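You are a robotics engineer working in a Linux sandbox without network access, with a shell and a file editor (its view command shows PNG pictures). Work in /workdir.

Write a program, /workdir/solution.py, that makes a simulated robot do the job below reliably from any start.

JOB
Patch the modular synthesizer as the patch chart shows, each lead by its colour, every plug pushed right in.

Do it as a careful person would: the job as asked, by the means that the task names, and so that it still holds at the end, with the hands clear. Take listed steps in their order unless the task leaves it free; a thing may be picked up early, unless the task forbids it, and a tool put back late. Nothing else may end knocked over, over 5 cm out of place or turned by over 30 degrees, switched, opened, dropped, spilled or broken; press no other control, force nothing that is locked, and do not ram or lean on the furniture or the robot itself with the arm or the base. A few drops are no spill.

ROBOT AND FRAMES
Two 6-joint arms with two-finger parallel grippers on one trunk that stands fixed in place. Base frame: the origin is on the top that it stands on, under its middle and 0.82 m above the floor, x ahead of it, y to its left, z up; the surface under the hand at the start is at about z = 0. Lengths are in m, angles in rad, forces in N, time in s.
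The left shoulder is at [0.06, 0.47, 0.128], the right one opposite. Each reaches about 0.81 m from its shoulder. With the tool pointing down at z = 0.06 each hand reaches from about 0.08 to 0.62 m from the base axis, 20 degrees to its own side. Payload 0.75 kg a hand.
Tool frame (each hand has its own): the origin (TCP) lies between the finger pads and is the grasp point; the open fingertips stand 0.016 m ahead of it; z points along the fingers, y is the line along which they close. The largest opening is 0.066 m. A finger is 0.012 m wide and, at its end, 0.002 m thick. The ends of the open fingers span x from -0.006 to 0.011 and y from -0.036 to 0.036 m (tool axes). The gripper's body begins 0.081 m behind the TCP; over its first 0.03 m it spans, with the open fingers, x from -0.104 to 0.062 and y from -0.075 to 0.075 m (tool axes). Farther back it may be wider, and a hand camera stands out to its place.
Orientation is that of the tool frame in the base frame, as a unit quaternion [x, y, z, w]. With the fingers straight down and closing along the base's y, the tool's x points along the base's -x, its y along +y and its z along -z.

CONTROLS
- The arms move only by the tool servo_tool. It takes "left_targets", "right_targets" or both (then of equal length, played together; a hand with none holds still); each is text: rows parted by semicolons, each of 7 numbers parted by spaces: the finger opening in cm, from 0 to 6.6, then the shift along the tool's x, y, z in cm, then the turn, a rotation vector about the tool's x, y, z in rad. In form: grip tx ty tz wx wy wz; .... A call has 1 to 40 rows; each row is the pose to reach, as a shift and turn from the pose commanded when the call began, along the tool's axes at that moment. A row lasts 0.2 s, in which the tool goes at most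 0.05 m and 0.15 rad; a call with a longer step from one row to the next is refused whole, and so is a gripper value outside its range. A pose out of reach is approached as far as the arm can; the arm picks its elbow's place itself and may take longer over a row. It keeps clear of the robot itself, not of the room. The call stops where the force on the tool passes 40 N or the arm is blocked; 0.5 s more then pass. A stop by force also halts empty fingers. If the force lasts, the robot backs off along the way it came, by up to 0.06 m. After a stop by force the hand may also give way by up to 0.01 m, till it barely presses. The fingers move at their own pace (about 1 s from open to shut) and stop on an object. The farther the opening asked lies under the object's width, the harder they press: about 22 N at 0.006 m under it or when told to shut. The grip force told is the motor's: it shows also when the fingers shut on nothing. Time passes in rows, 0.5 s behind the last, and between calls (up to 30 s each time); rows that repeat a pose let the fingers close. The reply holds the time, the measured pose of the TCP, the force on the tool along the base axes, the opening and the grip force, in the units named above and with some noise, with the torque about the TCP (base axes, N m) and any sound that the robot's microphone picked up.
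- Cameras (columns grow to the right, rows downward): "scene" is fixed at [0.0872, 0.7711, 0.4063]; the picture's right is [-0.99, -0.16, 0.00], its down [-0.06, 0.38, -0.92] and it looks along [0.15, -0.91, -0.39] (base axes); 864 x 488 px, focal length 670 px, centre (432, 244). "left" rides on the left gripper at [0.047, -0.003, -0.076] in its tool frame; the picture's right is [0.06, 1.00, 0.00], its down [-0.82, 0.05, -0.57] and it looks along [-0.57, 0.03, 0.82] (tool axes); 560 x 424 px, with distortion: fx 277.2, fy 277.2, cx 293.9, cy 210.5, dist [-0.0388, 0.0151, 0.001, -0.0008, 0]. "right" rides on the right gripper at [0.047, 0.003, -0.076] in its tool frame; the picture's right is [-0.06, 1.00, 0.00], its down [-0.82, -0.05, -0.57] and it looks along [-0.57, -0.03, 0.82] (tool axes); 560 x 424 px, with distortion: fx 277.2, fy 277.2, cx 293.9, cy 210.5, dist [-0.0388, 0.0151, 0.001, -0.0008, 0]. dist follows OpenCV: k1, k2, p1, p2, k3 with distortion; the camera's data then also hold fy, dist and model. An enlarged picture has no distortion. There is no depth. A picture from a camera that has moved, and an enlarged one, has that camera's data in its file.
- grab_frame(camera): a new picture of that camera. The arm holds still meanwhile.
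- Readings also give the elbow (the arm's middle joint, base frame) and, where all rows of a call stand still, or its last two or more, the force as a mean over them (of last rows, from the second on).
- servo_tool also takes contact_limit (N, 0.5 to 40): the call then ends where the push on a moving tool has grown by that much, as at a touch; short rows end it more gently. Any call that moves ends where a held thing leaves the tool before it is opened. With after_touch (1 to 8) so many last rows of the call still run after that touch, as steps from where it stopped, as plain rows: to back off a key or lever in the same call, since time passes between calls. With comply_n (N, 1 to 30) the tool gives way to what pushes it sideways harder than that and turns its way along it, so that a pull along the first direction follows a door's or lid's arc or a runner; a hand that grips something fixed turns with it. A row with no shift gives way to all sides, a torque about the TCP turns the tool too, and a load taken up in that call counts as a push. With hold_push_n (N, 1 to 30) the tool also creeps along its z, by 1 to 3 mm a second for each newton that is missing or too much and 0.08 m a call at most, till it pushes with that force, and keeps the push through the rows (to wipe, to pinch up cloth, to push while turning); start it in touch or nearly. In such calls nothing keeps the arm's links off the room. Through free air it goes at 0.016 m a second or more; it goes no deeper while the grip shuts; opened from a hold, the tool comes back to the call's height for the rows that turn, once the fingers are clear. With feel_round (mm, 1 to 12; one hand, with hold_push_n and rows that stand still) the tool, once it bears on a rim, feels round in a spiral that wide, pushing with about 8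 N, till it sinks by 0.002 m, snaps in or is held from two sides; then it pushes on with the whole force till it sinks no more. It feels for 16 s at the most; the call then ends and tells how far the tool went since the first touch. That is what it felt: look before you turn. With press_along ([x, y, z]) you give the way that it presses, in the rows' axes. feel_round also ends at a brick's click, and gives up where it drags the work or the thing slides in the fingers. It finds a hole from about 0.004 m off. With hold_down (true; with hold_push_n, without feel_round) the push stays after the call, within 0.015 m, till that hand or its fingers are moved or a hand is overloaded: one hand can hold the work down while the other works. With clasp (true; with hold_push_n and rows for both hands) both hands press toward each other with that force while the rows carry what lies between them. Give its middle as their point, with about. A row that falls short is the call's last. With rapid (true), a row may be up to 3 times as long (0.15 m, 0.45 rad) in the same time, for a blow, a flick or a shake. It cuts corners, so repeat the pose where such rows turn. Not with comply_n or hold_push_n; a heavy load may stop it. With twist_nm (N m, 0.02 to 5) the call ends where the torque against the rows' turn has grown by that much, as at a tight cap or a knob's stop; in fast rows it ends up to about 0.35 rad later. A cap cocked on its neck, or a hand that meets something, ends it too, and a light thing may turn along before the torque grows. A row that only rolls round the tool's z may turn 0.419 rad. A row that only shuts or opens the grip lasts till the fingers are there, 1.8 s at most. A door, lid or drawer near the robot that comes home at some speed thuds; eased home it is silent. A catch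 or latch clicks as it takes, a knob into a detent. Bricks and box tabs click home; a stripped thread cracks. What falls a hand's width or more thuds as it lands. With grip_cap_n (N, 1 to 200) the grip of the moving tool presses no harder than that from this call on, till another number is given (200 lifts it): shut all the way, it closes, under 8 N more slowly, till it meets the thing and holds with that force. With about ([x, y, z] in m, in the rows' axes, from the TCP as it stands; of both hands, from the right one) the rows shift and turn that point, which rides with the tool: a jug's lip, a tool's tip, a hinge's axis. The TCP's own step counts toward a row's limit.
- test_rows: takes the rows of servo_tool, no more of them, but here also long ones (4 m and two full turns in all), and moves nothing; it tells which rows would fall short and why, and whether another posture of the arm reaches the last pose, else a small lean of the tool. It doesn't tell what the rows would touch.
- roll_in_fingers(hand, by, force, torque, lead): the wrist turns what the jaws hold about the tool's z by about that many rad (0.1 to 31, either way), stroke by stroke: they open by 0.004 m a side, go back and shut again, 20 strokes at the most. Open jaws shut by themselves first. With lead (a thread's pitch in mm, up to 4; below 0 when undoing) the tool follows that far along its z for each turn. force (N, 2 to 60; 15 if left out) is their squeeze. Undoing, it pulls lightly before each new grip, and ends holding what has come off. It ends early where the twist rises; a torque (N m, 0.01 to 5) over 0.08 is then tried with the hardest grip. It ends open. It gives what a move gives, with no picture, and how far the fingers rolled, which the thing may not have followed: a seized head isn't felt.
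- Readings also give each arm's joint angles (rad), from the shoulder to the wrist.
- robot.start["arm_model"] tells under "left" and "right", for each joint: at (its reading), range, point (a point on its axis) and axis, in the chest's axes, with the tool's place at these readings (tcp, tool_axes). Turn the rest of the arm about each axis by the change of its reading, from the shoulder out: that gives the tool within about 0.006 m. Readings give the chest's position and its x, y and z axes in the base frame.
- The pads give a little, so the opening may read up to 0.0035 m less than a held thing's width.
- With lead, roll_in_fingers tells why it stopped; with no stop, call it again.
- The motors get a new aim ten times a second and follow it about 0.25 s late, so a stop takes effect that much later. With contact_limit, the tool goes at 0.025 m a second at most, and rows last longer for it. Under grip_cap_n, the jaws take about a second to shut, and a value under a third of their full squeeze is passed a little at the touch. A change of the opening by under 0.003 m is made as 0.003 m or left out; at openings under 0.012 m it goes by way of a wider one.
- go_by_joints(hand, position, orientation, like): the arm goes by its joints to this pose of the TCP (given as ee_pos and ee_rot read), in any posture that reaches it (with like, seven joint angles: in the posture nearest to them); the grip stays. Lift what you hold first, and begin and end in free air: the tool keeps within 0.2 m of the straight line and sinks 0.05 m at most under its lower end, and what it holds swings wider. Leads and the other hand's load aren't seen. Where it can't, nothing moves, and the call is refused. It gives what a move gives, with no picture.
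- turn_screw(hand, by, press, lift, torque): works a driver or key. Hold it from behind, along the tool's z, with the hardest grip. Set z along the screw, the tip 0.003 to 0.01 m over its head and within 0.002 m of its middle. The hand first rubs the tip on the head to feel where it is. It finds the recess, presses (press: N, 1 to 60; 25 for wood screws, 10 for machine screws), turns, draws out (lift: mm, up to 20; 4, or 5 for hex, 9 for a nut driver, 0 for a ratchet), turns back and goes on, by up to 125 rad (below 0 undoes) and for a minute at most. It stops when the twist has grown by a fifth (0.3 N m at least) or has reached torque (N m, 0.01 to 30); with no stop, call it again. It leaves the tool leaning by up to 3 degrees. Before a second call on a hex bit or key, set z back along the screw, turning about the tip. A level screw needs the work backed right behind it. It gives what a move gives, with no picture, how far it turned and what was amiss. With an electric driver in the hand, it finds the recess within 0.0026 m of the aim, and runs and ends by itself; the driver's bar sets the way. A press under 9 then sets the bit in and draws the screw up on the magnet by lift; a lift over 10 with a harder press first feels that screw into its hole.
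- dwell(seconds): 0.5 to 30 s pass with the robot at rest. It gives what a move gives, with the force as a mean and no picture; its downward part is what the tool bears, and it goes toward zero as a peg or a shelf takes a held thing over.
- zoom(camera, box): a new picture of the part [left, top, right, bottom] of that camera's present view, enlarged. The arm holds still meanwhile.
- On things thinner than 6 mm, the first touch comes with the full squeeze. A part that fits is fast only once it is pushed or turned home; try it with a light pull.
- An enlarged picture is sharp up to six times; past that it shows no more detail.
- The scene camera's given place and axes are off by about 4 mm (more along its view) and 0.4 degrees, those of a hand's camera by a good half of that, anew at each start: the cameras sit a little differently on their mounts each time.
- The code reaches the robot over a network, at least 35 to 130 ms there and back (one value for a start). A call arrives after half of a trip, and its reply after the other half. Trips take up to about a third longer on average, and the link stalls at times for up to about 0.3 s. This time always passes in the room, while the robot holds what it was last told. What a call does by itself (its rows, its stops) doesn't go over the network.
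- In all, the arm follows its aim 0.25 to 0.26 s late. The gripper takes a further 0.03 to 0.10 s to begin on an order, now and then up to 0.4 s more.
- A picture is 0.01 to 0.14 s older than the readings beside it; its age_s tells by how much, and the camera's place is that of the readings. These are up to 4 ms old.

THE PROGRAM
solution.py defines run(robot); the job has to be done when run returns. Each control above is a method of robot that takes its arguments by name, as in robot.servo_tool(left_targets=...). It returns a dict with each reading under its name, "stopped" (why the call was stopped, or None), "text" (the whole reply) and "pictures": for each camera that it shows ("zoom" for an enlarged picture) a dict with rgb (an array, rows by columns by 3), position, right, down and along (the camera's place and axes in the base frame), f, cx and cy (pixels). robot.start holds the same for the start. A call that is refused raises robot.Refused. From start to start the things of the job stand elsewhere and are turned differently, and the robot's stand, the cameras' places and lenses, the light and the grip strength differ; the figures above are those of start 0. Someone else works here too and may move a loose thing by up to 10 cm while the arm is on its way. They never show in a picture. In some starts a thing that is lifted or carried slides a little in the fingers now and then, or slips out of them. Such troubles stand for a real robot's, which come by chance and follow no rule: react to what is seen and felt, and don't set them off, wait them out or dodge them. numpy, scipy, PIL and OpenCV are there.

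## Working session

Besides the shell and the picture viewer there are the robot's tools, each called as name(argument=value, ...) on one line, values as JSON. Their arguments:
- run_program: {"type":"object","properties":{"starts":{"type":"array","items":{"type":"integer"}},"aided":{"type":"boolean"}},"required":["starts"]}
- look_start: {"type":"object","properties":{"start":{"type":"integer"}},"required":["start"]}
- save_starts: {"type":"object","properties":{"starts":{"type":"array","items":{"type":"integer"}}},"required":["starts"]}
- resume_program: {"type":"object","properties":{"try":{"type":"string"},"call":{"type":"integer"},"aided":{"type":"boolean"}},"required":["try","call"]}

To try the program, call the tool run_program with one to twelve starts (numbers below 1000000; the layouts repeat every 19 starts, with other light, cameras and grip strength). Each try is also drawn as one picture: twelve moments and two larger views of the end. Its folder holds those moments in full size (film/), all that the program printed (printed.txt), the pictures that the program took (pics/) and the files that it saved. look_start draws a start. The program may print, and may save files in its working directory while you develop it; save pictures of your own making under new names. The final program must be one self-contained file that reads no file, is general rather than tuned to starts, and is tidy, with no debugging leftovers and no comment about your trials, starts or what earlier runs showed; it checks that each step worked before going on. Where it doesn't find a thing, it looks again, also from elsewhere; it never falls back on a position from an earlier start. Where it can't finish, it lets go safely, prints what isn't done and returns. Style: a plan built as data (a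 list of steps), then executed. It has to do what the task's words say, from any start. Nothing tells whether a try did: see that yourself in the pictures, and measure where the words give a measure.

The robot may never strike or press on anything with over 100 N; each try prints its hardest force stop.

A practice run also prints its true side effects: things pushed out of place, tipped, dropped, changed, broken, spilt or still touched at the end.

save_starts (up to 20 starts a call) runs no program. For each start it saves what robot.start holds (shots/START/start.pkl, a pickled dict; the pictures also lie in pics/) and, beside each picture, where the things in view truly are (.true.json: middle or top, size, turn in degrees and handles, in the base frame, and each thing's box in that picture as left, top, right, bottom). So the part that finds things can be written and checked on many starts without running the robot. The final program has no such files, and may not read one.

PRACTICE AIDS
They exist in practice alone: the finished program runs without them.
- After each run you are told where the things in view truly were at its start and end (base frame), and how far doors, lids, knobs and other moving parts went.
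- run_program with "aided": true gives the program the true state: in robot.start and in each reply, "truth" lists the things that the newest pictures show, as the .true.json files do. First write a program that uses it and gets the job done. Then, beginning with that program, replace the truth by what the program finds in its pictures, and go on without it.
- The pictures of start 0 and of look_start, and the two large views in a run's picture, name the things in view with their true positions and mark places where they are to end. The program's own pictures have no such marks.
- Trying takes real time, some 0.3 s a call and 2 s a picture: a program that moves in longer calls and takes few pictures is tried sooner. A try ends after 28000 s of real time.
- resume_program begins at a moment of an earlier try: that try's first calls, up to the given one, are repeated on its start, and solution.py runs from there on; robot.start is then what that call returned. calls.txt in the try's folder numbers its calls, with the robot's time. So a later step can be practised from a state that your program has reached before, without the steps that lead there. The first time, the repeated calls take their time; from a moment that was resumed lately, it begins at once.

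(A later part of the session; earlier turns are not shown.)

View /workdir/tmp/scenes0.png

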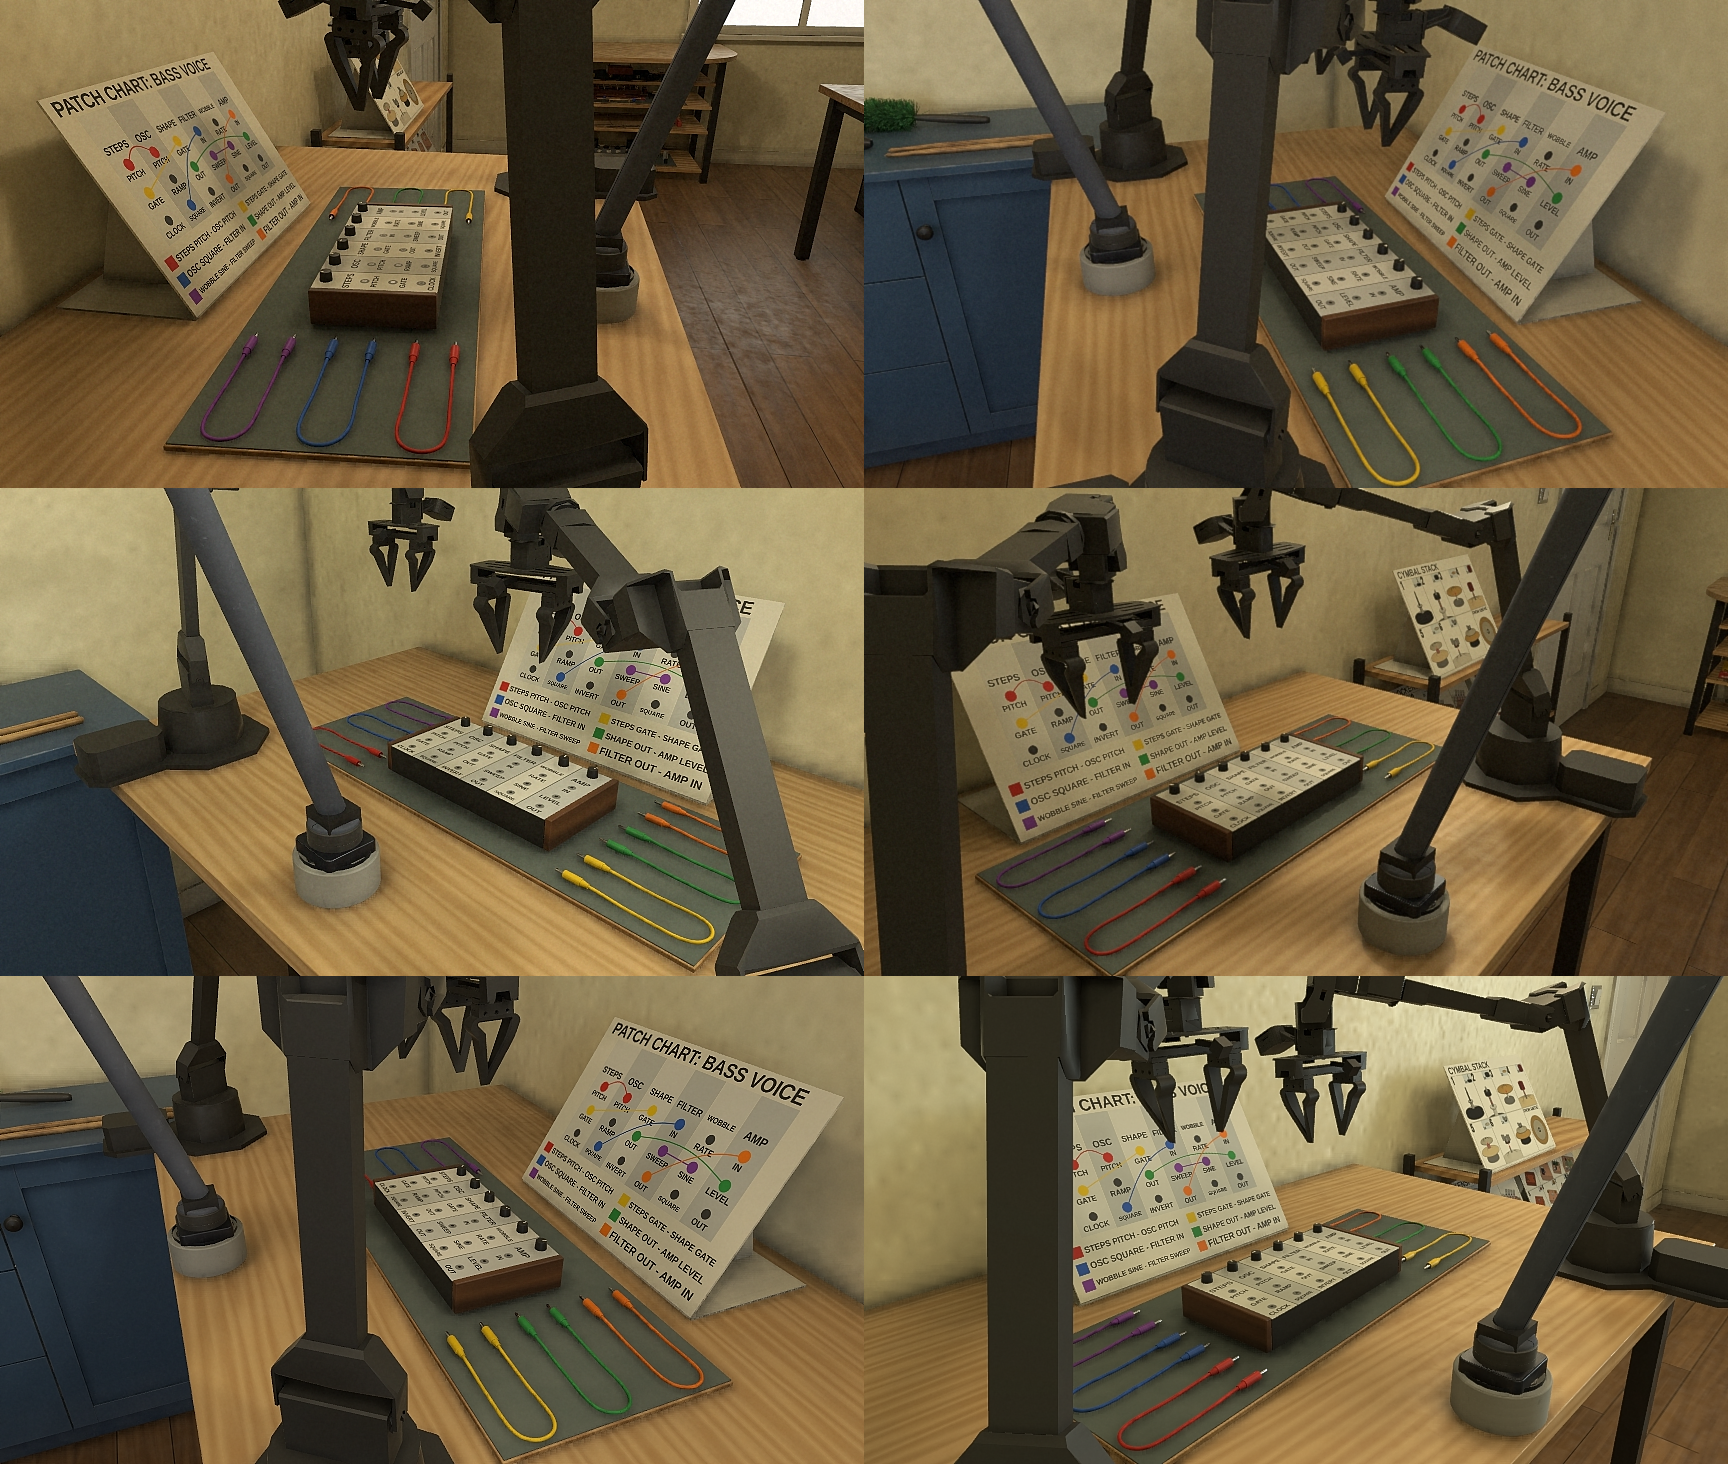

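View /workdir/tmp/scenes6.png

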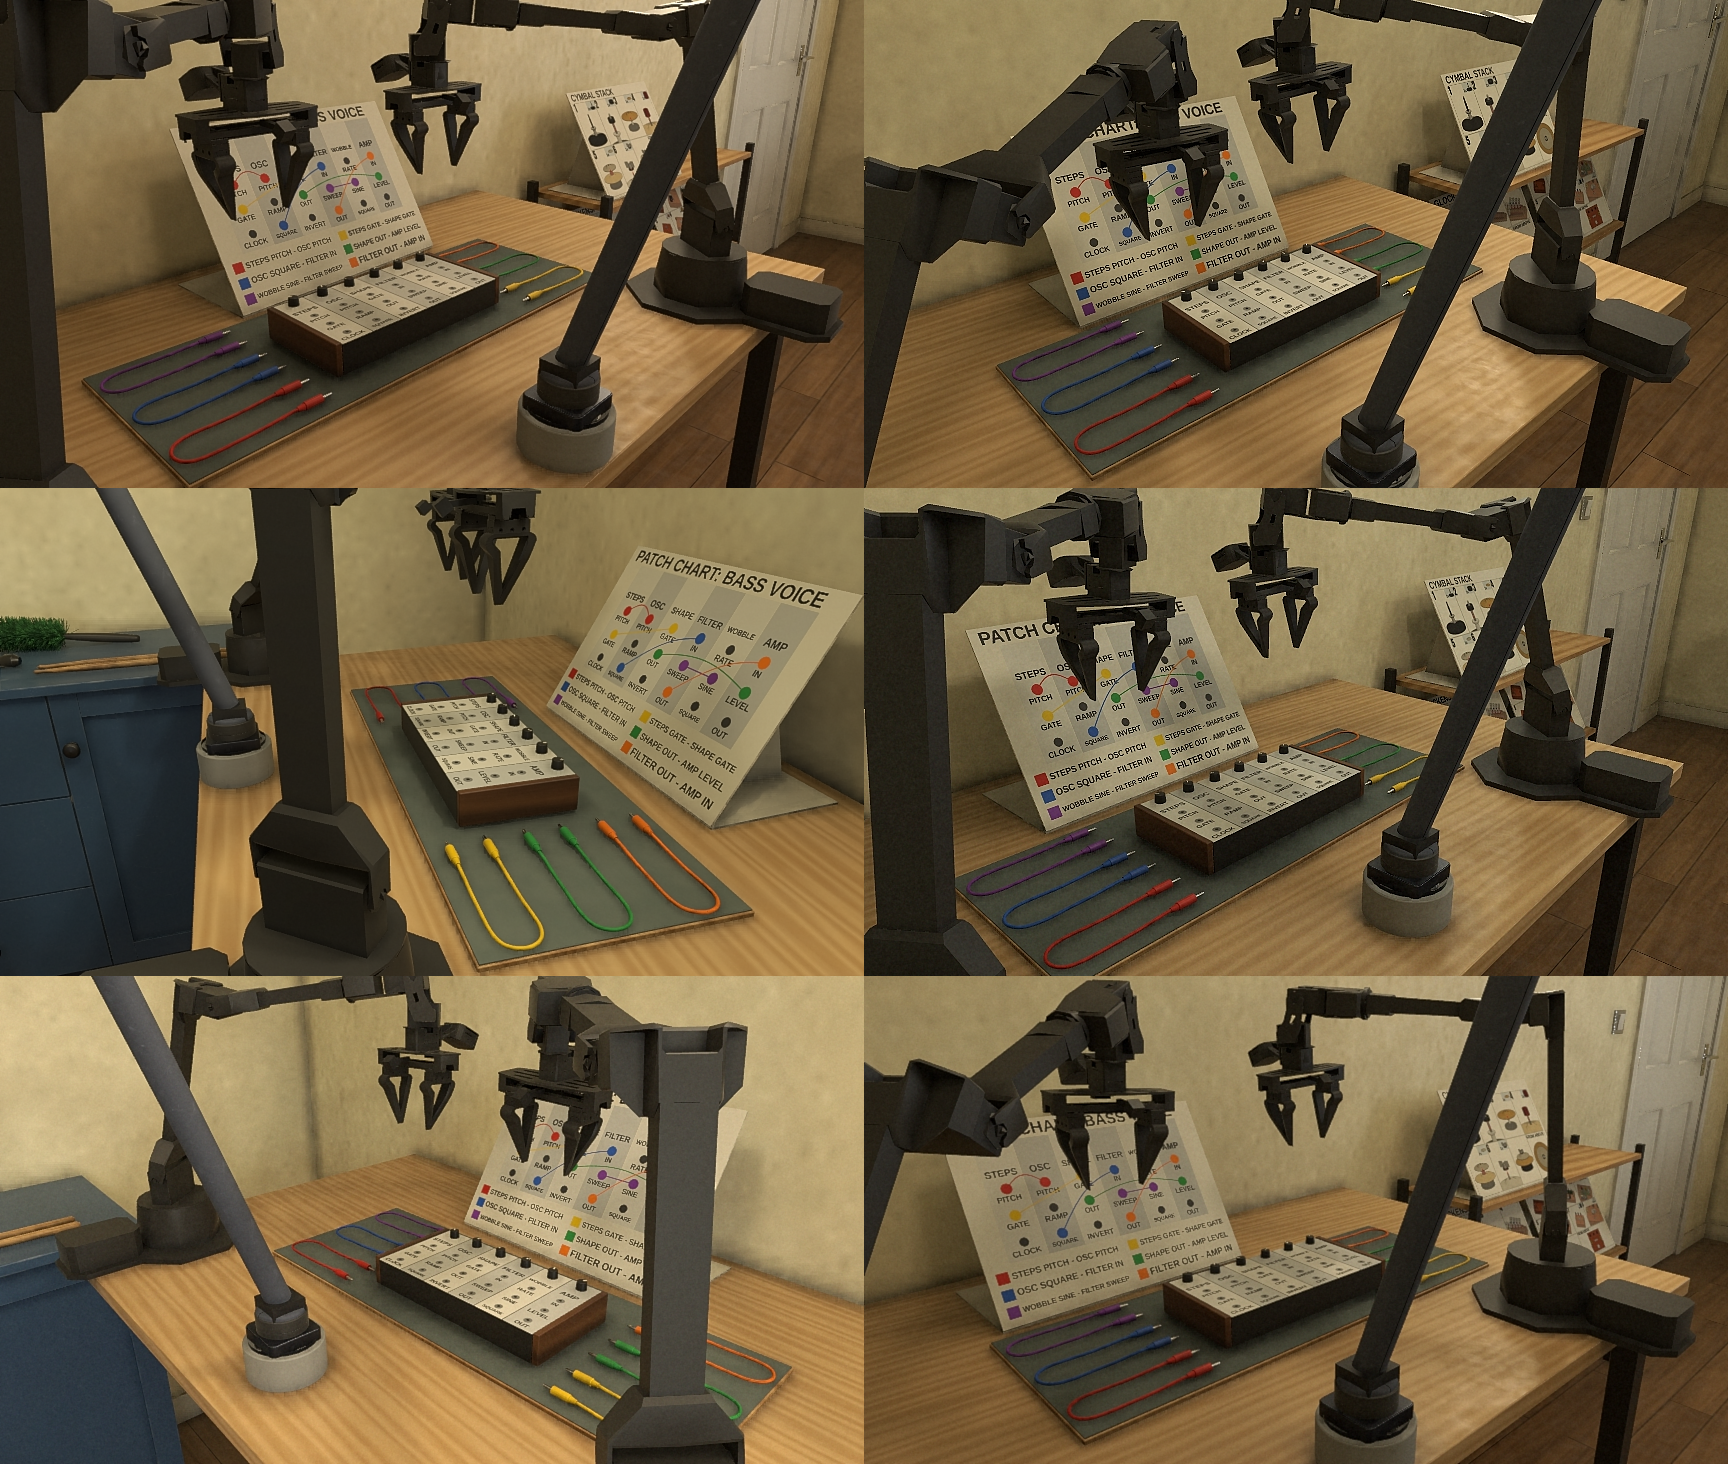

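View /workdir/tmp/scenes12.png

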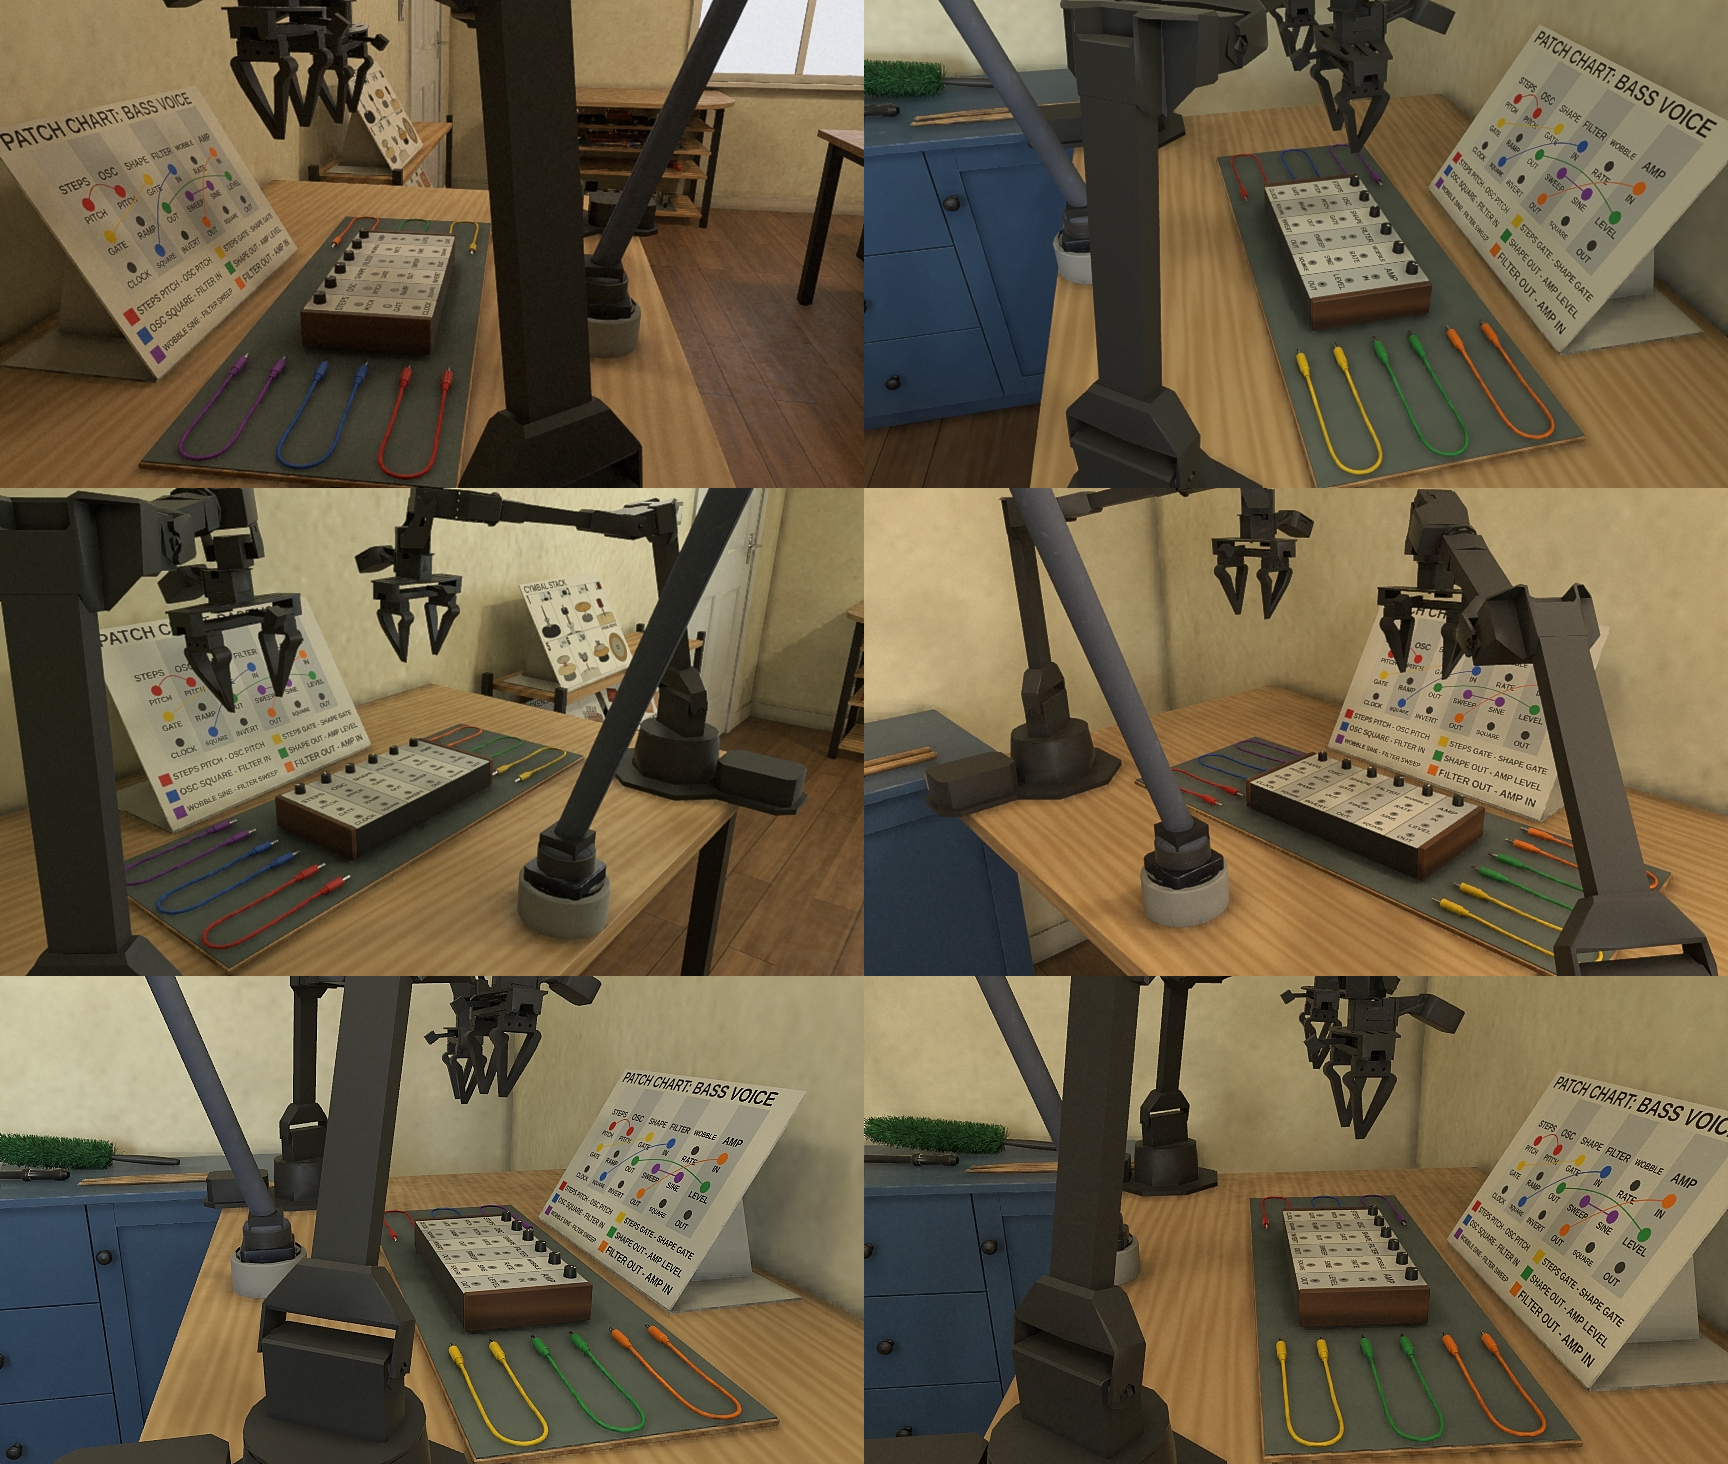

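```bash
cd /workdir; python3 -c "
import json, pickle
import numpy as np
names=set()
for i in range(19):
    th={}
    for c in ('scene','left','right'):
        for t in json.load(open(f'shots/{i}/pics/000_{c}.true.json'))['things']:
            names.add(t['name'])
            th[(t['name'],tuple(t['centre']))]=t
    s=pickle.load(open(f'shots/{i}/start.pkl','rb'))
    print(i, s['left_ee_pos'], s['right_ee_pos'], s['chest position'], s['arm_model']['left']['point'][1], s['arm_model']['right']['point'][1], s['pictures']['left']['f'],s['pictures']['right']['f'],s['pictures']['left']['rgb'].shape)
    print('   ',[(k[0][:3],k[1][:2]) for k in th if 'plug' in k[0]])
print(names)
"
python3 -c "
import pickle, numpy as np, cv2
from PIL import Image
S=[pickle.load(open(f'shots/{i}/start.pkl','rb'))['pictures'] for i in range(6)]
Image.fromarray(np.vstack([np.hstack([S[j]['right']['rgb'],S[j]['left']['rgb'],S[j+3]['right']['rgb']]) for j in (0,1,2)])).save(f'tmp/hands.png')
"
```

```text
0 [0.2645, 0.1191, 0.2889] [0.3251, -0.1403, 0.2374] [-0.0, 0.0001, 0.128] [0.06, 0.47, 0.0] [0.06, -0.47, 0.0] 277.2 277.2 (424, 560, 3)
    [('red', (0.161, 0.162)), ('red', (0.205, 0.165)), ('yel', (0.19, -0.246)), ('blu', (0.253, 0.168)), ('blu', (0.297, 0.172)), ('gre', (0.282, -0.24)), ('gre', (0.326, -0.236)), ('pur', (0.345, 0.175)), ('pur', (0.388, 0.178)), ('ora', (0.374, -0.233))]
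1 [0.3293, 0.1306, 0.262] [0.3263, -0.1377, 0.2376] [0.0, 0.0001, 0.1279] [0.06, 0.47, 0.0] [0.06, -0.47, 0.0] 277.2 277.2 (424, 560, 3)
    [('yel', (0.195, -0.314)), ('yel', (0.239, -0.312)), ('blu', (0.27, 0.099)), ('blu', (0.314, 0.101)), ('gre', (0.287, -0.31)), ('gre', (0.331, -0.308)), ('pur', (0.362, 0.103)), ('pur', (0.406, 0.104)), ('ora', (0.379, -0.306)), ('ora', (0.423, -0.304))]
2 [0.4305, 0.3754, 0.2382] [0.2893, -0.0208, 0.2363] [0.0, -0.0, 0.1279] [0.06, 0.47, 0.0] [0.06, -0.47, 0.0] 277.2 277.2 (424, 560, 3)
    [('red', (0.189, 0.216)), ('red', (0.233, 0.216)), ('yel', (0.192, -0.193)), ('yel', (0.236, -0.193)), ('blu', (0.281, 0.217)), ('blu', (0.325, 0.217)), ('gre', (0.284, -0.192)), ('gre', (0.328, -0.192)), ('pur', (0.373, 0.218)), ('pur', (0.417, 0.218))]
3 [0.3277, 0.1348, 0.2375] [0.3272, -0.1353, 0.2795] [-0.0, 0.0001, 0.128] [0.06, 0.47, 0.0] [0.06, -0.47, 0.0] 277.2 277.2 (424, 560, 3)
    [('red', (0.204, 0.099)), ('red', (0.248, 0.1)), ('yel', (0.205, -0.31)), ('yel', (0.249, -0.309)), ('blu', (0.296, 0.1)), ('blu', (0.34, 0.1)), ('gre', (0.297, -0.309)), ('gre', (0.341, -0.309)), ('pur', (0.388, 0.1)), ('pur', (0.432, 0.1))]
4 [0.331, 0.1277, 0.2369] [0.2954, -0.195, 0.2965] [-0.0, -0.0001, 0.128] [0.06, 0.47, 0.0] [0.06, -0.47, 0.0] 277.2 277.2 (424, 560, 3)
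    [('red', (0.276, 0.095)), ('yel', (0.231, -0.314)), ('yel', (0.275, -0.314)), ('blu', (0.324, 0.095)), ('blu', (0.368, 0.095)), ('gre', (0.323, -0.314)), ('gre', (0.367, -0.314)), ('pur', (0.416, 0.095)), ('pur', (0.46, 0.094)), ('ora', (0.415, -0.315))]
5 [0.3291, 0.1322, 0.28] [0.3395, -0.1007, 0.2368] [-0.0001, 0.0001, 0.1279] [0.06, 0.47, 0.0] [0.06, -0.47, 0.0] 277.2 277.2 (424, 560, 3)
    [('red', (0.215, 0.156)), ('red', (0.259, 0.159)), ('yel', (0.243, -0.252)), ('yel', (0.287, -0.249)), ('blu', (0.307, 0.162)), ('blu', (0.351, 0.166)), ('gre', (0.335, -0.246)), ('gre', (0.379, -0.243)), ('pur', (0.399, 0.169)), ('pur', (0.443, 0.172))]
6 [0.321, 0.1505, 0.237] [0.3224, -0.1457, 0.2378] [-0.0, -0.0, 0.1279] [0.06, 0.47, 0.0] [0.06, -0.47, 0.0] 277.2 277.2 (424, 560, 3)
    [('red', (0.238, 0.144)), ('red', (0.282, 0.143)), ('yel', (0.233, -0.265)), ('yel', (0.277, -0.266)), ('blu', (0.33, 0.143)), ('blu', (0.374, 0.142)), ('gre', (0.325, -0.266)), ('gre', (0.369, -0.267)), ('pur', (0.422, 0.142)), ('pur', (0.466, 0.141))]
7 [0.2884, 0.0318, 0.2361] [0.2998, -0.1884, 0.2772] [0.0002, 0.0001, 0.1281] [0.06, 0.47, 0.0] [0.06, -0.47, 0.0] 277.2 277.2 (424, 560, 3)
    [('red', (0.24, 0.039)), ('red', (0.284, 0.039)), ('yel', (0.238, -0.37)), ('yel', (0.282, -0.371)), ('blu', (0.332, 0.038)), ('blu', (0.376, 0.038)), ('gre', (0.33, -0.371)), ('gre', (0.374, -0.371)), ('pur', (0.424, 0.038)), ('pur', (0.468, 0.038))]
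8 [0.3467, 0.0745, 0.2581] [0.293, -0.1992, 0.2795] [0.0002, -0.0001, 0.128] [0.06, 0.47, 0.0] [0.06, -0.47, 0.0] 277.2 277.2 (424, 560, 3)
    [('red', (0.228, 0.109)), ('yel', (0.217, -0.3)), ('yel', (0.261, -0.301)), ('blu', (0.32, 0.106)), ('blu', (0.364, 0.105)), ('gre', (0.309, -0.303)), ('gre', (0.353, -0.304)), ('pur', (0.412, 0.104)), ('pur', (0.456, 0.102)), ('ora', (0.401, -0.305))]
9 [0.3224, 0.1469, 0.2376] [0.3297, -0.1293, 0.2375] [-0.0001, -0.0001, 0.1281] [0.06, 0.47, 0.0] [0.06, -0.47, 0.0] 277.2 277.2 (424, 560, 3)
    [('red', (0.178, 0.17)), ('red', (0.222, 0.171)), ('yel', (0.184, -0.239)), ('yel', (0.228, -0.238)), ('blu', (0.27, 0.172)), ('blu', (0.314, 0.172)), ('gre', (0.276, -0.237)), ('gre', (0.32, -0.237)), ('pur', (0.362, 0.173)), ('pur', (0.406, 0.174))]
10 [0.33, 0.1294, 0.2372] [0.3266, -0.1366, 0.2372] [-0.0001, 0.0001, 0.1281] [0.06, 0.47, 0.0] [0.06, -0.47, 0.0] 277.2 277.2 (424, 560, 3)
    [('red', (0.182, 0.14)), ('red', (0.226, 0.142)), ('yel', (0.198, -0.269)), ('yel', (0.242, -0.267)), ('blu', (0.274, 0.143)), ('blu', (0.317, 0.145)), ('gre', (0.29, -0.265)), ('gre', (0.334, -0.263)), ('pur', (0.365, 0.147)), ('pur', (0.409, 0.149))]
11 [0.3488, 0.0643, 0.2363] [0.3972, -0.2874, 0.2388] [0.0001, 0.0001, 0.1279] [0.06, 0.47, 0.0] [0.06, -0.47, 0.0] 277.2 277.2 (424, 560, 3)
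    [('red', (0.226, 0.037)), ('red', (0.27, 0.037)), ('yel', (0.226, -0.372)), ('blu', (0.318, 0.037)), ('blu', (0.362, 0.037)), ('gre', (0.362, -0.372)), ('pur', (0.41, 0.037)), ('pur', (0.454, 0.037)), ('ora', (0.41, -0.372)), ('ora', (0.454, -0.372))]
12 [0.3191, 0.1544, 0.2833] [0.3398, -0.1007, 0.2616] [0.0, 0.0, 0.1281] [0.06, 0.47, 0.0] [0.06, -0.47, 0.0] 277.2 277.2 (424, 560, 3)
    [('red', (0.163, 0.148)), ('red', (0.207, 0.15)), ('yel', (0.18, -0.261)), ('blu', (0.255, 0.152)), ('blu', (0.299, 0.154)), ('gre', (0.272, -0.257)), ('gre', (0.316, -0.255)), ('pur', (0.347, 0.156)), ('pur', (0.391, 0.158)), ('ora', (0.364, -0.253))]
13 [0.3217, 0.1489, 0.237] [0.3174, -0.1559, 0.2375] [0.0, 0.0001, 0.1281] [0.06, 0.47, 0.0] [0.06, -0.47, 0.0] 277.2 277.2 (424, 560, 3)
    [('red', (0.233, 0.132)), ('red', (0.277, 0.132)), ('yel', (0.235, -0.277)), ('yel', (0.279, -0.277)), ('blu', (0.325, 0.133)), ('blu', (0.369, 0.133)), ('gre', (0.327, -0.276)), ('gre', (0.371, -0.276)), ('pur', (0.417, 0.133)), ('pur', (0.461, 0.133))]
14 [0.3126, 0.1669, 0.2379] [0.3293, -0.1316, 0.2364] [-0.0001, -0.0, 0.1279] [0.06, 0.47, 0.0] [0.06, -0.47, 0.0] 277.2 277.2 (424, 560, 3)
    [('red', (0.222, 0.141)), ('red', (0.266, 0.142)), ('yel', (0.229, -0.268)), ('yel', (0.273, -0.267)), ('blu', (0.314, 0.143)), ('blu', (0.358, 0.144)), ('gre', (0.321, -0.266)), ('gre', (0.365, -0.265)), ('pur', (0.406, 0.145)), ('pur', (0.45, 0.146))]
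15 [0.2892, 0.2051, 0.2908] [0.3504, -0.0553, 0.2356] [-0.0001, -0.0, 0.1281] [0.06, 0.47, 0.0] [0.06, -0.47, 0.0] 277.2 277.2 (424, 560, 3)
    [('red', (0.171, 0.177)), ('red', (0.215, 0.179)), ('yel', (0.197, -0.232)), ('yel', (0.241, -0.229)), ('blu', (0.263, 0.183)), ('blu', (0.306, 0.185)), ('gre', (0.289, -0.226)), ('gre', (0.333, -0.223)), ('pur', (0.354, 0.188)), ('pur', (0.398, 0.191))]
16 [0.3097, 0.173, 0.2376] [0.2764, -0.0879, 0.272] [0.0, -0.0, 0.1278] [0.06, 0.47, 0.0] [0.06, -0.47, 0.0] 277.2 277.2 (424, 560, 3)
    [('red', (0.189, 0.141)), ('red', (0.233, 0.141)), ('yel', (0.193, -0.268)), ('yel', (0.237, -0.268)), ('blu', (0.281, 0.142)), ('blu', (0.325, 0.142)), ('gre', (0.285, -0.268)), ('gre', (0.329, -0.267)), ('pur', (0.373, 0.142)), ('pur', (0.417, 0.143))]
17 [0.3194, 0.1539, 0.2823] [0.3246, -0.1413, 0.237] [0.0001, -0.0001, 0.1279] [0.06, 0.47, 0.0] [0.06, -0.47, 0.0] 277.2 277.2 (424, 560, 3)
    [('red', (0.239, 0.151)), ('red', (0.282, 0.15)), ('yel', (0.224, -0.257)), ('yel', (0.268, -0.259)), ('blu', (0.331, 0.148)), ('blu', (0.374, 0.146)), ('gre', (0.316, -0.261)), ('gre', (0.36, -0.262)), ('pur', (0.422, 0.145)), ('pur', (0.466, 0.143))]
18 [0.3459, 0.2363, 0.2387] [0.2763, -0.0888, 0.2725] [-0.0, 0.0, 0.128] [0.06, 0.47, 0.0] [0.06, -0.47, 0.0] 277.2 277.2 (424, 560, 3)
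    [('red', (0.23, 0.163)), ('red', (0.273, 0.165)), ('yel', (0.241, -0.245)), ('yel', (0.285, -0.244)), ('blu', (0.321, 0.166)), ('blu', (0.365, 0.167)), ('gre', (0.333, -0.243)), ('gre', (0.377, -0.242)), ('pur', (0.413, 0.169)), ('pur', (0.457, 0.17))]
{'red plug', 'purple patch lead', 'red patch lead', 'orange plug', 'blue patch lead', 'orange patch lead', 'purple plug', 'green patch lead', 'blue plug', 'green plug', 'yellow plug', 'yellow patch lead', 'modular synthesizer'}
```

View /workdir/tmp/hands.png

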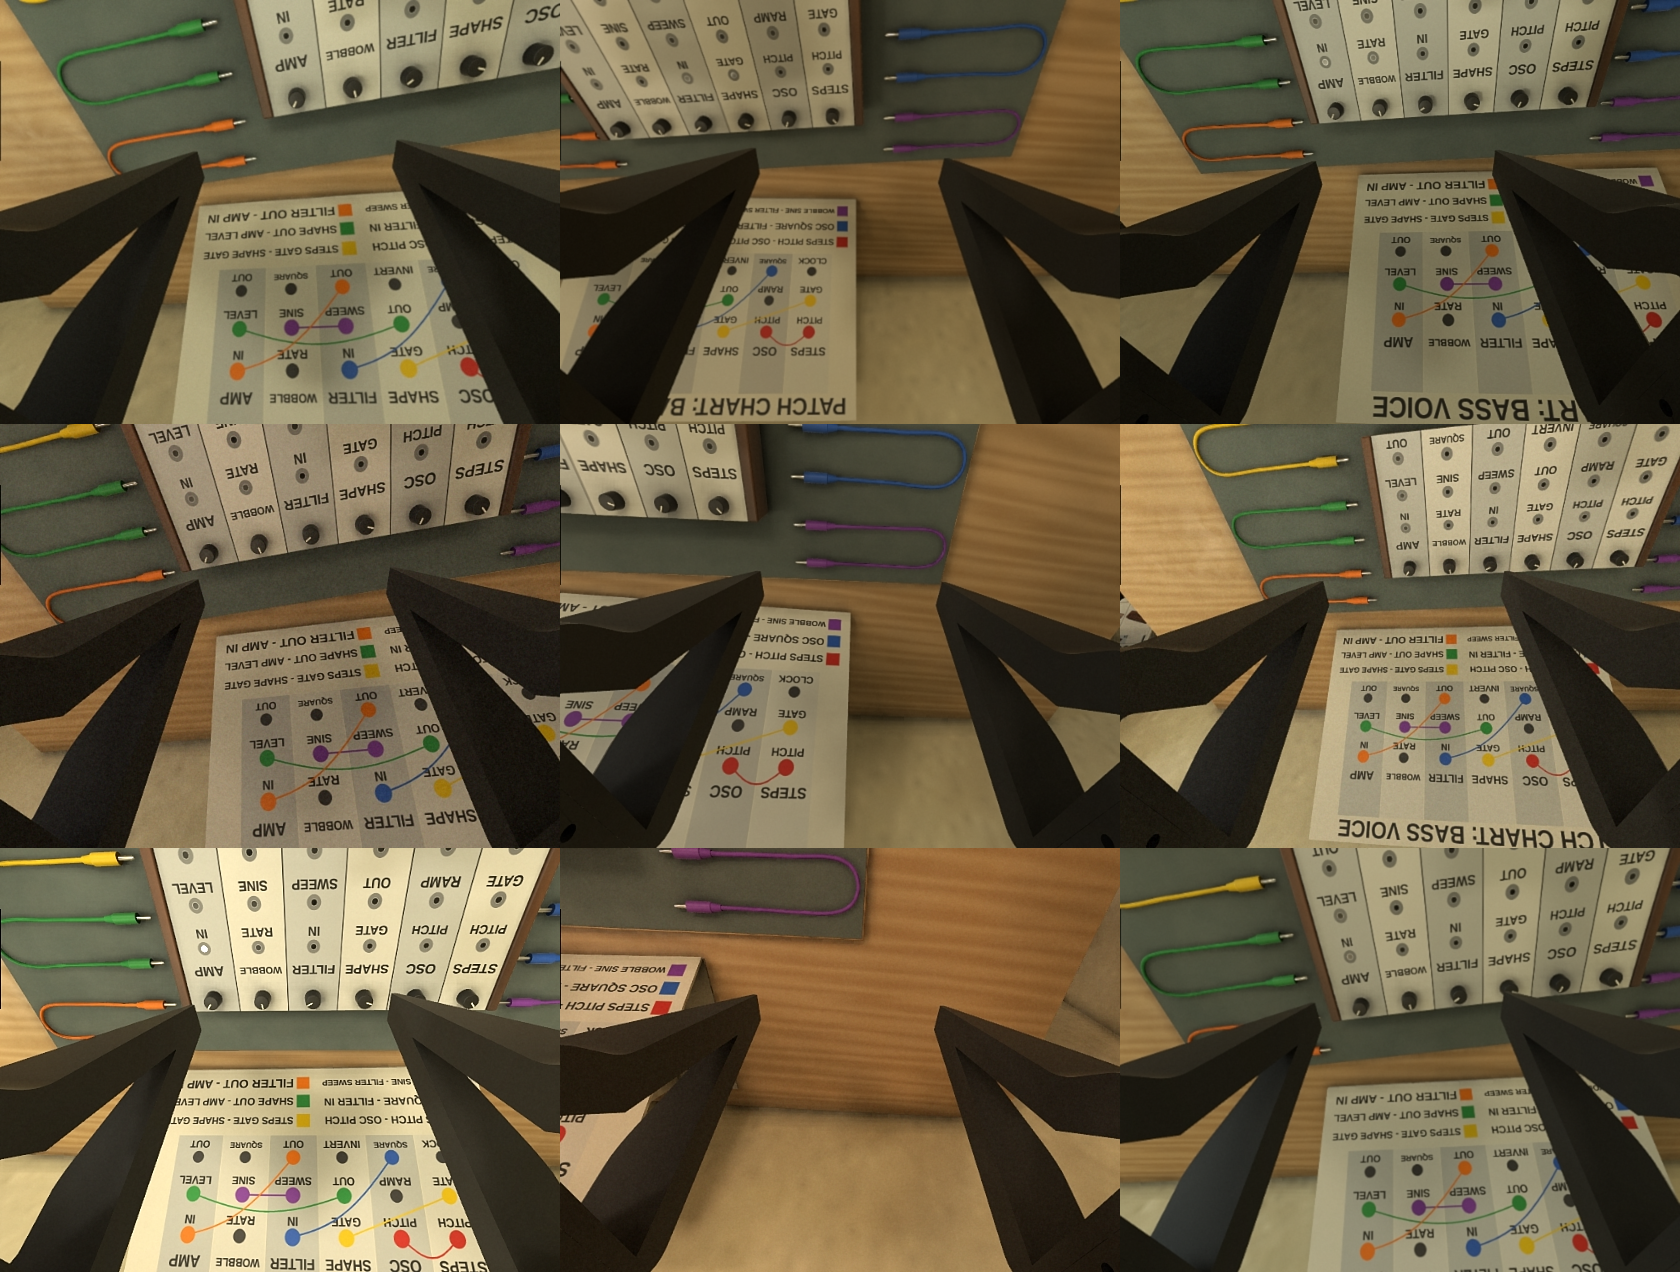

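```bash
cd /workdir; grep -ho '{"name": "modular[^}]*}' shots/*/pics/*.true.json | sort -u | head -8; python3 -c "
import pickle, numpy as np
from scipy.spatial.transform import Rotation as R
for i in range(0,19,3):
    s=pickle.load(open(f'shots/{i}/start.pkl','rb'))
    for h in ('left','right'):
        Rm=R.from_quat(s[h+'_ee_rot']).as_matrix(); p=s['pictures'][h]
        print(i,h,np.round(Rm.T@(p['position']-s[h+'_ee_pos']),4),np.round(Rm.T@p['along'],4),np.round(Rm.T@p['right'],4),p['cx'],p['cy'],p['dist'])
"
python3 -c "
import pickle, numpy as np, cv2
from PIL import Image
a=pickle.load(open('shots/14/start.pkl','rb'))['pictures']['scene']['rgb'][0:250,130:500]
b=pickle.load(open('shots/17/start.pkl','rb'))['pictures']['scene']['rgb'][0:250,380:750]
im=np.hstack([a,b]); im=(255*(im/255.)**0.55).astype(np.uint8)
Image.fromarray(cv2.resize(im,None,fx=2,fy=2,interpolation=cv2.INTER_CUBIC)).save('tmp/a.png')
"
```

```text
{"name": "modular synthesizer", "centre": [0.286, -0.105, 0.037], "size": [0.308, 0.15, 0.058], "yaw": -88.0, "tilt": 0, "foot_top_z": [0.008, 0.066], "box": [-1, -10, 209, 100]}
{"name": "modular synthesizer", "centre": [0.286, -0.105, 0.037], "size": [0.308, 0.15, 0.058], "yaw": -88.0, "tilt": 0, "foot_top_z": [0.008, 0.066], "box": [114, -9, 536, 150]}
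{"name": "modular synthesizer", "centre": [0.286, -0.105, 0.037], "size": [0.308, 0.15, 0.058], "yaw": -88.0, "tilt": 0, "foot_top_z": [0.008, 0.066], "box": [400, 201, 575, 351]}
0 left [ 0.0472 -0.003  -0.0764] [-0.5747  0.0359  0.8176] [6.31e-02 9.98e-01 6.00e-04] 293.9 210.5 [-0.0388  0.0151  0.001  -0.0008  0.    ]
0 right [ 0.0476  0.0029 -0.0753] [-0.5732 -0.0333  0.8187] [-0.0567  0.9984  0.001 ] 293.9 210.5 [-0.0388  0.0151  0.001  -0.0008  0.    ]
3 left [ 0.0468 -0.0029 -0.0764] [-0.5738  0.0347  0.8183] [ 5.960e-02  9.982e-01 -5.000e-04] 293.9 210.5 [-0.0388  0.0151  0.001  -0.0008  0.    ]
3 right [ 0.0459  0.0026 -0.0755] [-0.5736 -0.0357  0.8184] [-0.06    0.9982  0.0015] 293.9 210.5 [-0.0388  0.0151  0.001  -0.0008  0.    ]
6 left [ 0.0471 -0.003  -0.0765] [-0.574   0.0331  0.8182] [0.0597 0.9982 0.0016] 293.9 210.5 [-0.0388  0.0151  0.001  -0.0008  0.    ]
6 right [ 0.047   0.0034 -0.0754] [-0.5737 -0.0357  0.8183] [-6.080e-02  9.981e-01  8.000e-04] 293.9 210.5 [-0.0388  0.0151  0.001  -0.0008  0.    ]
9 left [ 0.047  -0.0027 -0.0761] [-0.5732  0.0342  0.8187] [ 5.900e-02  9.982e-01 -5.000e-04] 293.9 210.5 [-0.0388  0.0151  0.001  -0.0008  0.    ]
9 right [ 0.0475  0.003  -0.0754] [-0.5737 -0.0355  0.8183] [-6.120e-02  9.981e-01  4.000e-04] 293.9 210.5 [-0.0388  0.0151  0.001  -0.0008  0.    ]
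12 left [ 0.047  -0.0027 -0.0763] [-0.5738  0.0355  0.8182] [ 0.0598  0.9982 -0.0014] 293.9 210.5 [-0.0388  0.0151  0.001  -0.0008  0.    ]
12 right [ 0.0479  0.0024 -0.0752] [-0.5739 -0.0355  0.8181] [-0.0595  0.9982  0.0015] 293.9 210.5 [-0.0388  0.0151  0.001  -0.0008  0.    ]
15 left [ 0.047  -0.0029 -0.0758] [-0.5762  0.0345  0.8165] [ 0.058   0.9983 -0.0012] 293.9 210.5 [-0.0388  0.0151  0.001  -0.0008  0.    ]
15 right [ 0.0466  0.0033 -0.0757] [-0.5752 -0.0338  0.8173] [-0.0602  0.9983 -0.0011] 293.9 210.5 [-0.0388  0.0151  0.001  -0.0008  0.    ]
18 left [ 0.047  -0.0029 -0.076 ] [-0.5735  0.0349  0.8184] [ 5.970e-02  9.982e-01 -8.000e-04] 293.9 210.5 [-0.0388  0.0151  0.001  -0.0008  0.    ]
18 right [ 0.0471  0.0038 -0.0756] [-0.573  -0.034   0.8188] [-5.910e-02  9.983e-01  1.000e-04] 293.9 210.5 [-0.0388  0.0151  0.001  -0.0008  0.    ]
```

View /workdir/tmp/a.png

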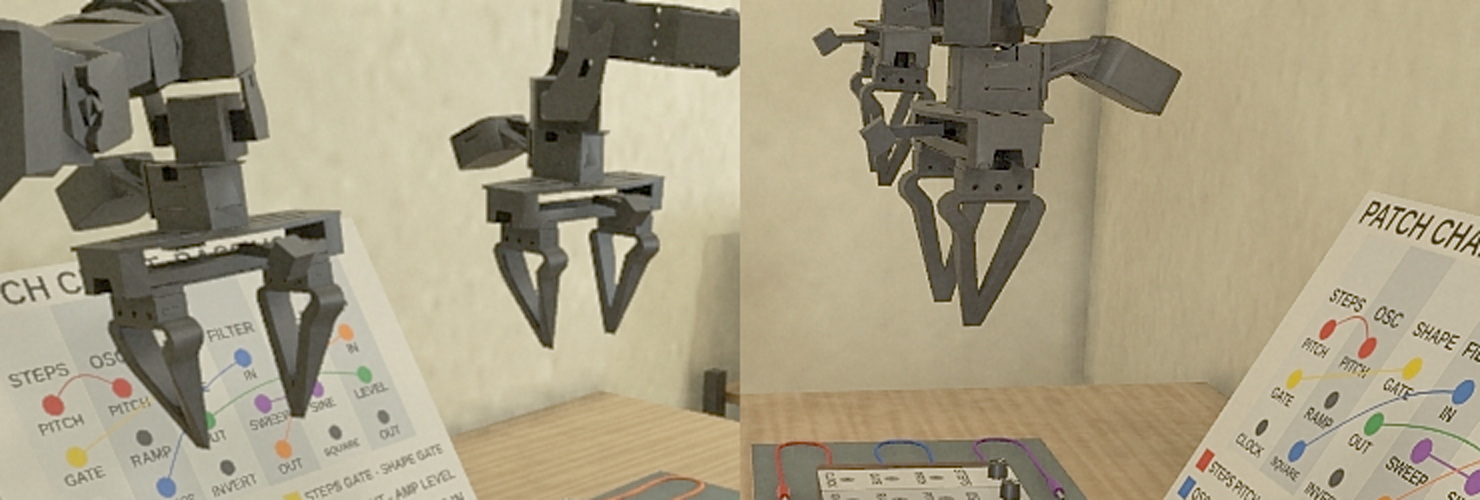

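```bash
cd /workdir; mkdir -p dev; cat > dev/lib0.py <<'EOF'
import numpy as np, time, pickle, cv2
from scipy.spatial.transform import Rotation as Rot
np.set_printoptions(precision=4, suppress=True, linewidth=160)
def rv(v): return Rot.from_rotvec(np.asarray(v,float)).as_matrix()
def logR(R): return Rot.from_matrix(R).as_rotvec()
DOWN=np.diag([-1.,1.,-1.])
def Rz(a): return rv([0,0,a])
def Ry(a): return rv([0,a,0])
def Rx(a): return rv([a,0,0])
class Bot:
    def __init__(s, robot):
        s.r=robot; s.last=robot.start; s.grip={h:100*min(.066,robot.start[h+'_width']) for h in('left','right')}; s.n=0; s.log=[]
    def pose(s,h):
        return np.array(s.last[h+'_ee_pos']), Rot.from_quat(s.last[h+'_ee_rot']).as_matrix()
    def call(s,name,**k):
        t=time.time(); o=getattr(s.r,name)(**k); 
        if 'left_ee_pos' in o: s.last=o
        s.dt=time.time()-t
        s.log.append((name,k,{a:b for a,b in o.items() if a!='pictures'}))
        return o
    def rel(s,h,d,w=(0,0,0),grip=None,step=.03,turn=.12,hold=1,**k):
        if grip is not None: s.grip[h]=grip
        d=np.array(d,float); w=np.array(w,float)
        n=int(max(1,np.ceil(np.linalg.norm(d)/step),np.ceil(np.linalg.norm(w)/turn)))
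        rows=[np.r_[s.grip[h],100*d*i/n,w*i/n] for i in list(range(1,n+1))+[n]*hold]
        return s.call('servo_tool',**{h+'_targets':'; '.join(' '.join('%.4f'%x for x in r) for r in rows[:40])},**k)
    def go(s,h,p,R=None,grip=None,it=1,**k):
        for _ in range(it):
            p0,R0=s.pose(h)
            o=s.rel(h,R0.T@(np.array(p)-p0),logR(R0.T@R) if R is not None else (0,0,0),grip,**k)
            p1,R1=s.pose(h)
            print(h,'go',np.array(p),'err mm',1000*(p1-p),'deg',np.degrees(logR(R1@R.T)) if R is not None else '', 'F',o[h+'_contact_force'],'w',o[h+'_width'],'stop',o['stopped'],'dt %.1f t %.1f'%(s.dt,o['t']),flush=True)
        return o
    def pic(s,cam,name,box=None):
        o=s.call('grab_frame',camera=cam) if box is None else s.call('zoom',camera=cam,box=[int(b) for b in box])
        p=o['pictures'][cam if box is None else 'zoom']
        pickle.dump((p,{a:b for a,b in s.last.items() if a!='pictures'}),open(name+'.pkl','wb'))
        cv2.imwrite(name+'.png',p['rgb'][:,:,::-1])
        print('pic',name,p['rgb'].shape,'f',p['f'],p['cx'],p['cy'],'dt %.1f'%s.dt,flush=True)
        return p,o
def project(p,X):
    d=np.array(X)-p['position']; z=d@p['along']
    return np.array([p['cx']+p['f']*(d@p['right'])/z,p['cy']+p['f']*(d@p['down'])/z])
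EOF
cat > dev/e1.py <<'EOF'
def run(robot):
    b=Bot(robot)
    import os; print(os.getcwd(), os.listdir('.'), [a for a in dir(robot) if not a.startswith('__')])
    print(robot.start['truth'][:2])
    o=b.go('right',[0.25,-0.33,0.25],DOWN)
    print(o['text']); print(o.keys(), o['pictures'].keys())
    o=b.go('left',[0.27,0.0,0.2],DOWN@Ry(np.radians(30)),it=3)
    p,o=b.pic('left','over')
    print(o['text']); print(o.keys()); print([t for t in o['truth'] if 'synth' in t['name']])
    p,o=b.pic('left','over_z',[100,0,500,300])
    print(o['text']); print({k:v for k,v in p.items() if k!='rgb'})
    p,o=b.pic('left','over_z2',[250,100,330,160])
    print({k:v for k,v in p.items() if k!='rgb'})
    o=b.go('left',[0.205,0.165,0.06],Rz(np.radians(94))@DOWN,it=3)
    p,o=b.pic('left','plug')
    u=project(p,[0.205,0.165,0.013]); print(u)
    p,o=b.pic('left','plug_z',[u[0]-70,max(0,u[1]-70),u[0]+70,max(0,u[1]-70)+140])
    b.pic('scene','sc')
    u=project(robot.start['pictures']['scene'],[0.205,0.165,0.013])
    b.pic('scene','sc_z',[u[0]-100,u[1]-80,u[0]+100,u[1]+33])
EOF
cat dev/lib0.py dev/e1.py > solution.py
```

```text
(no output)
```

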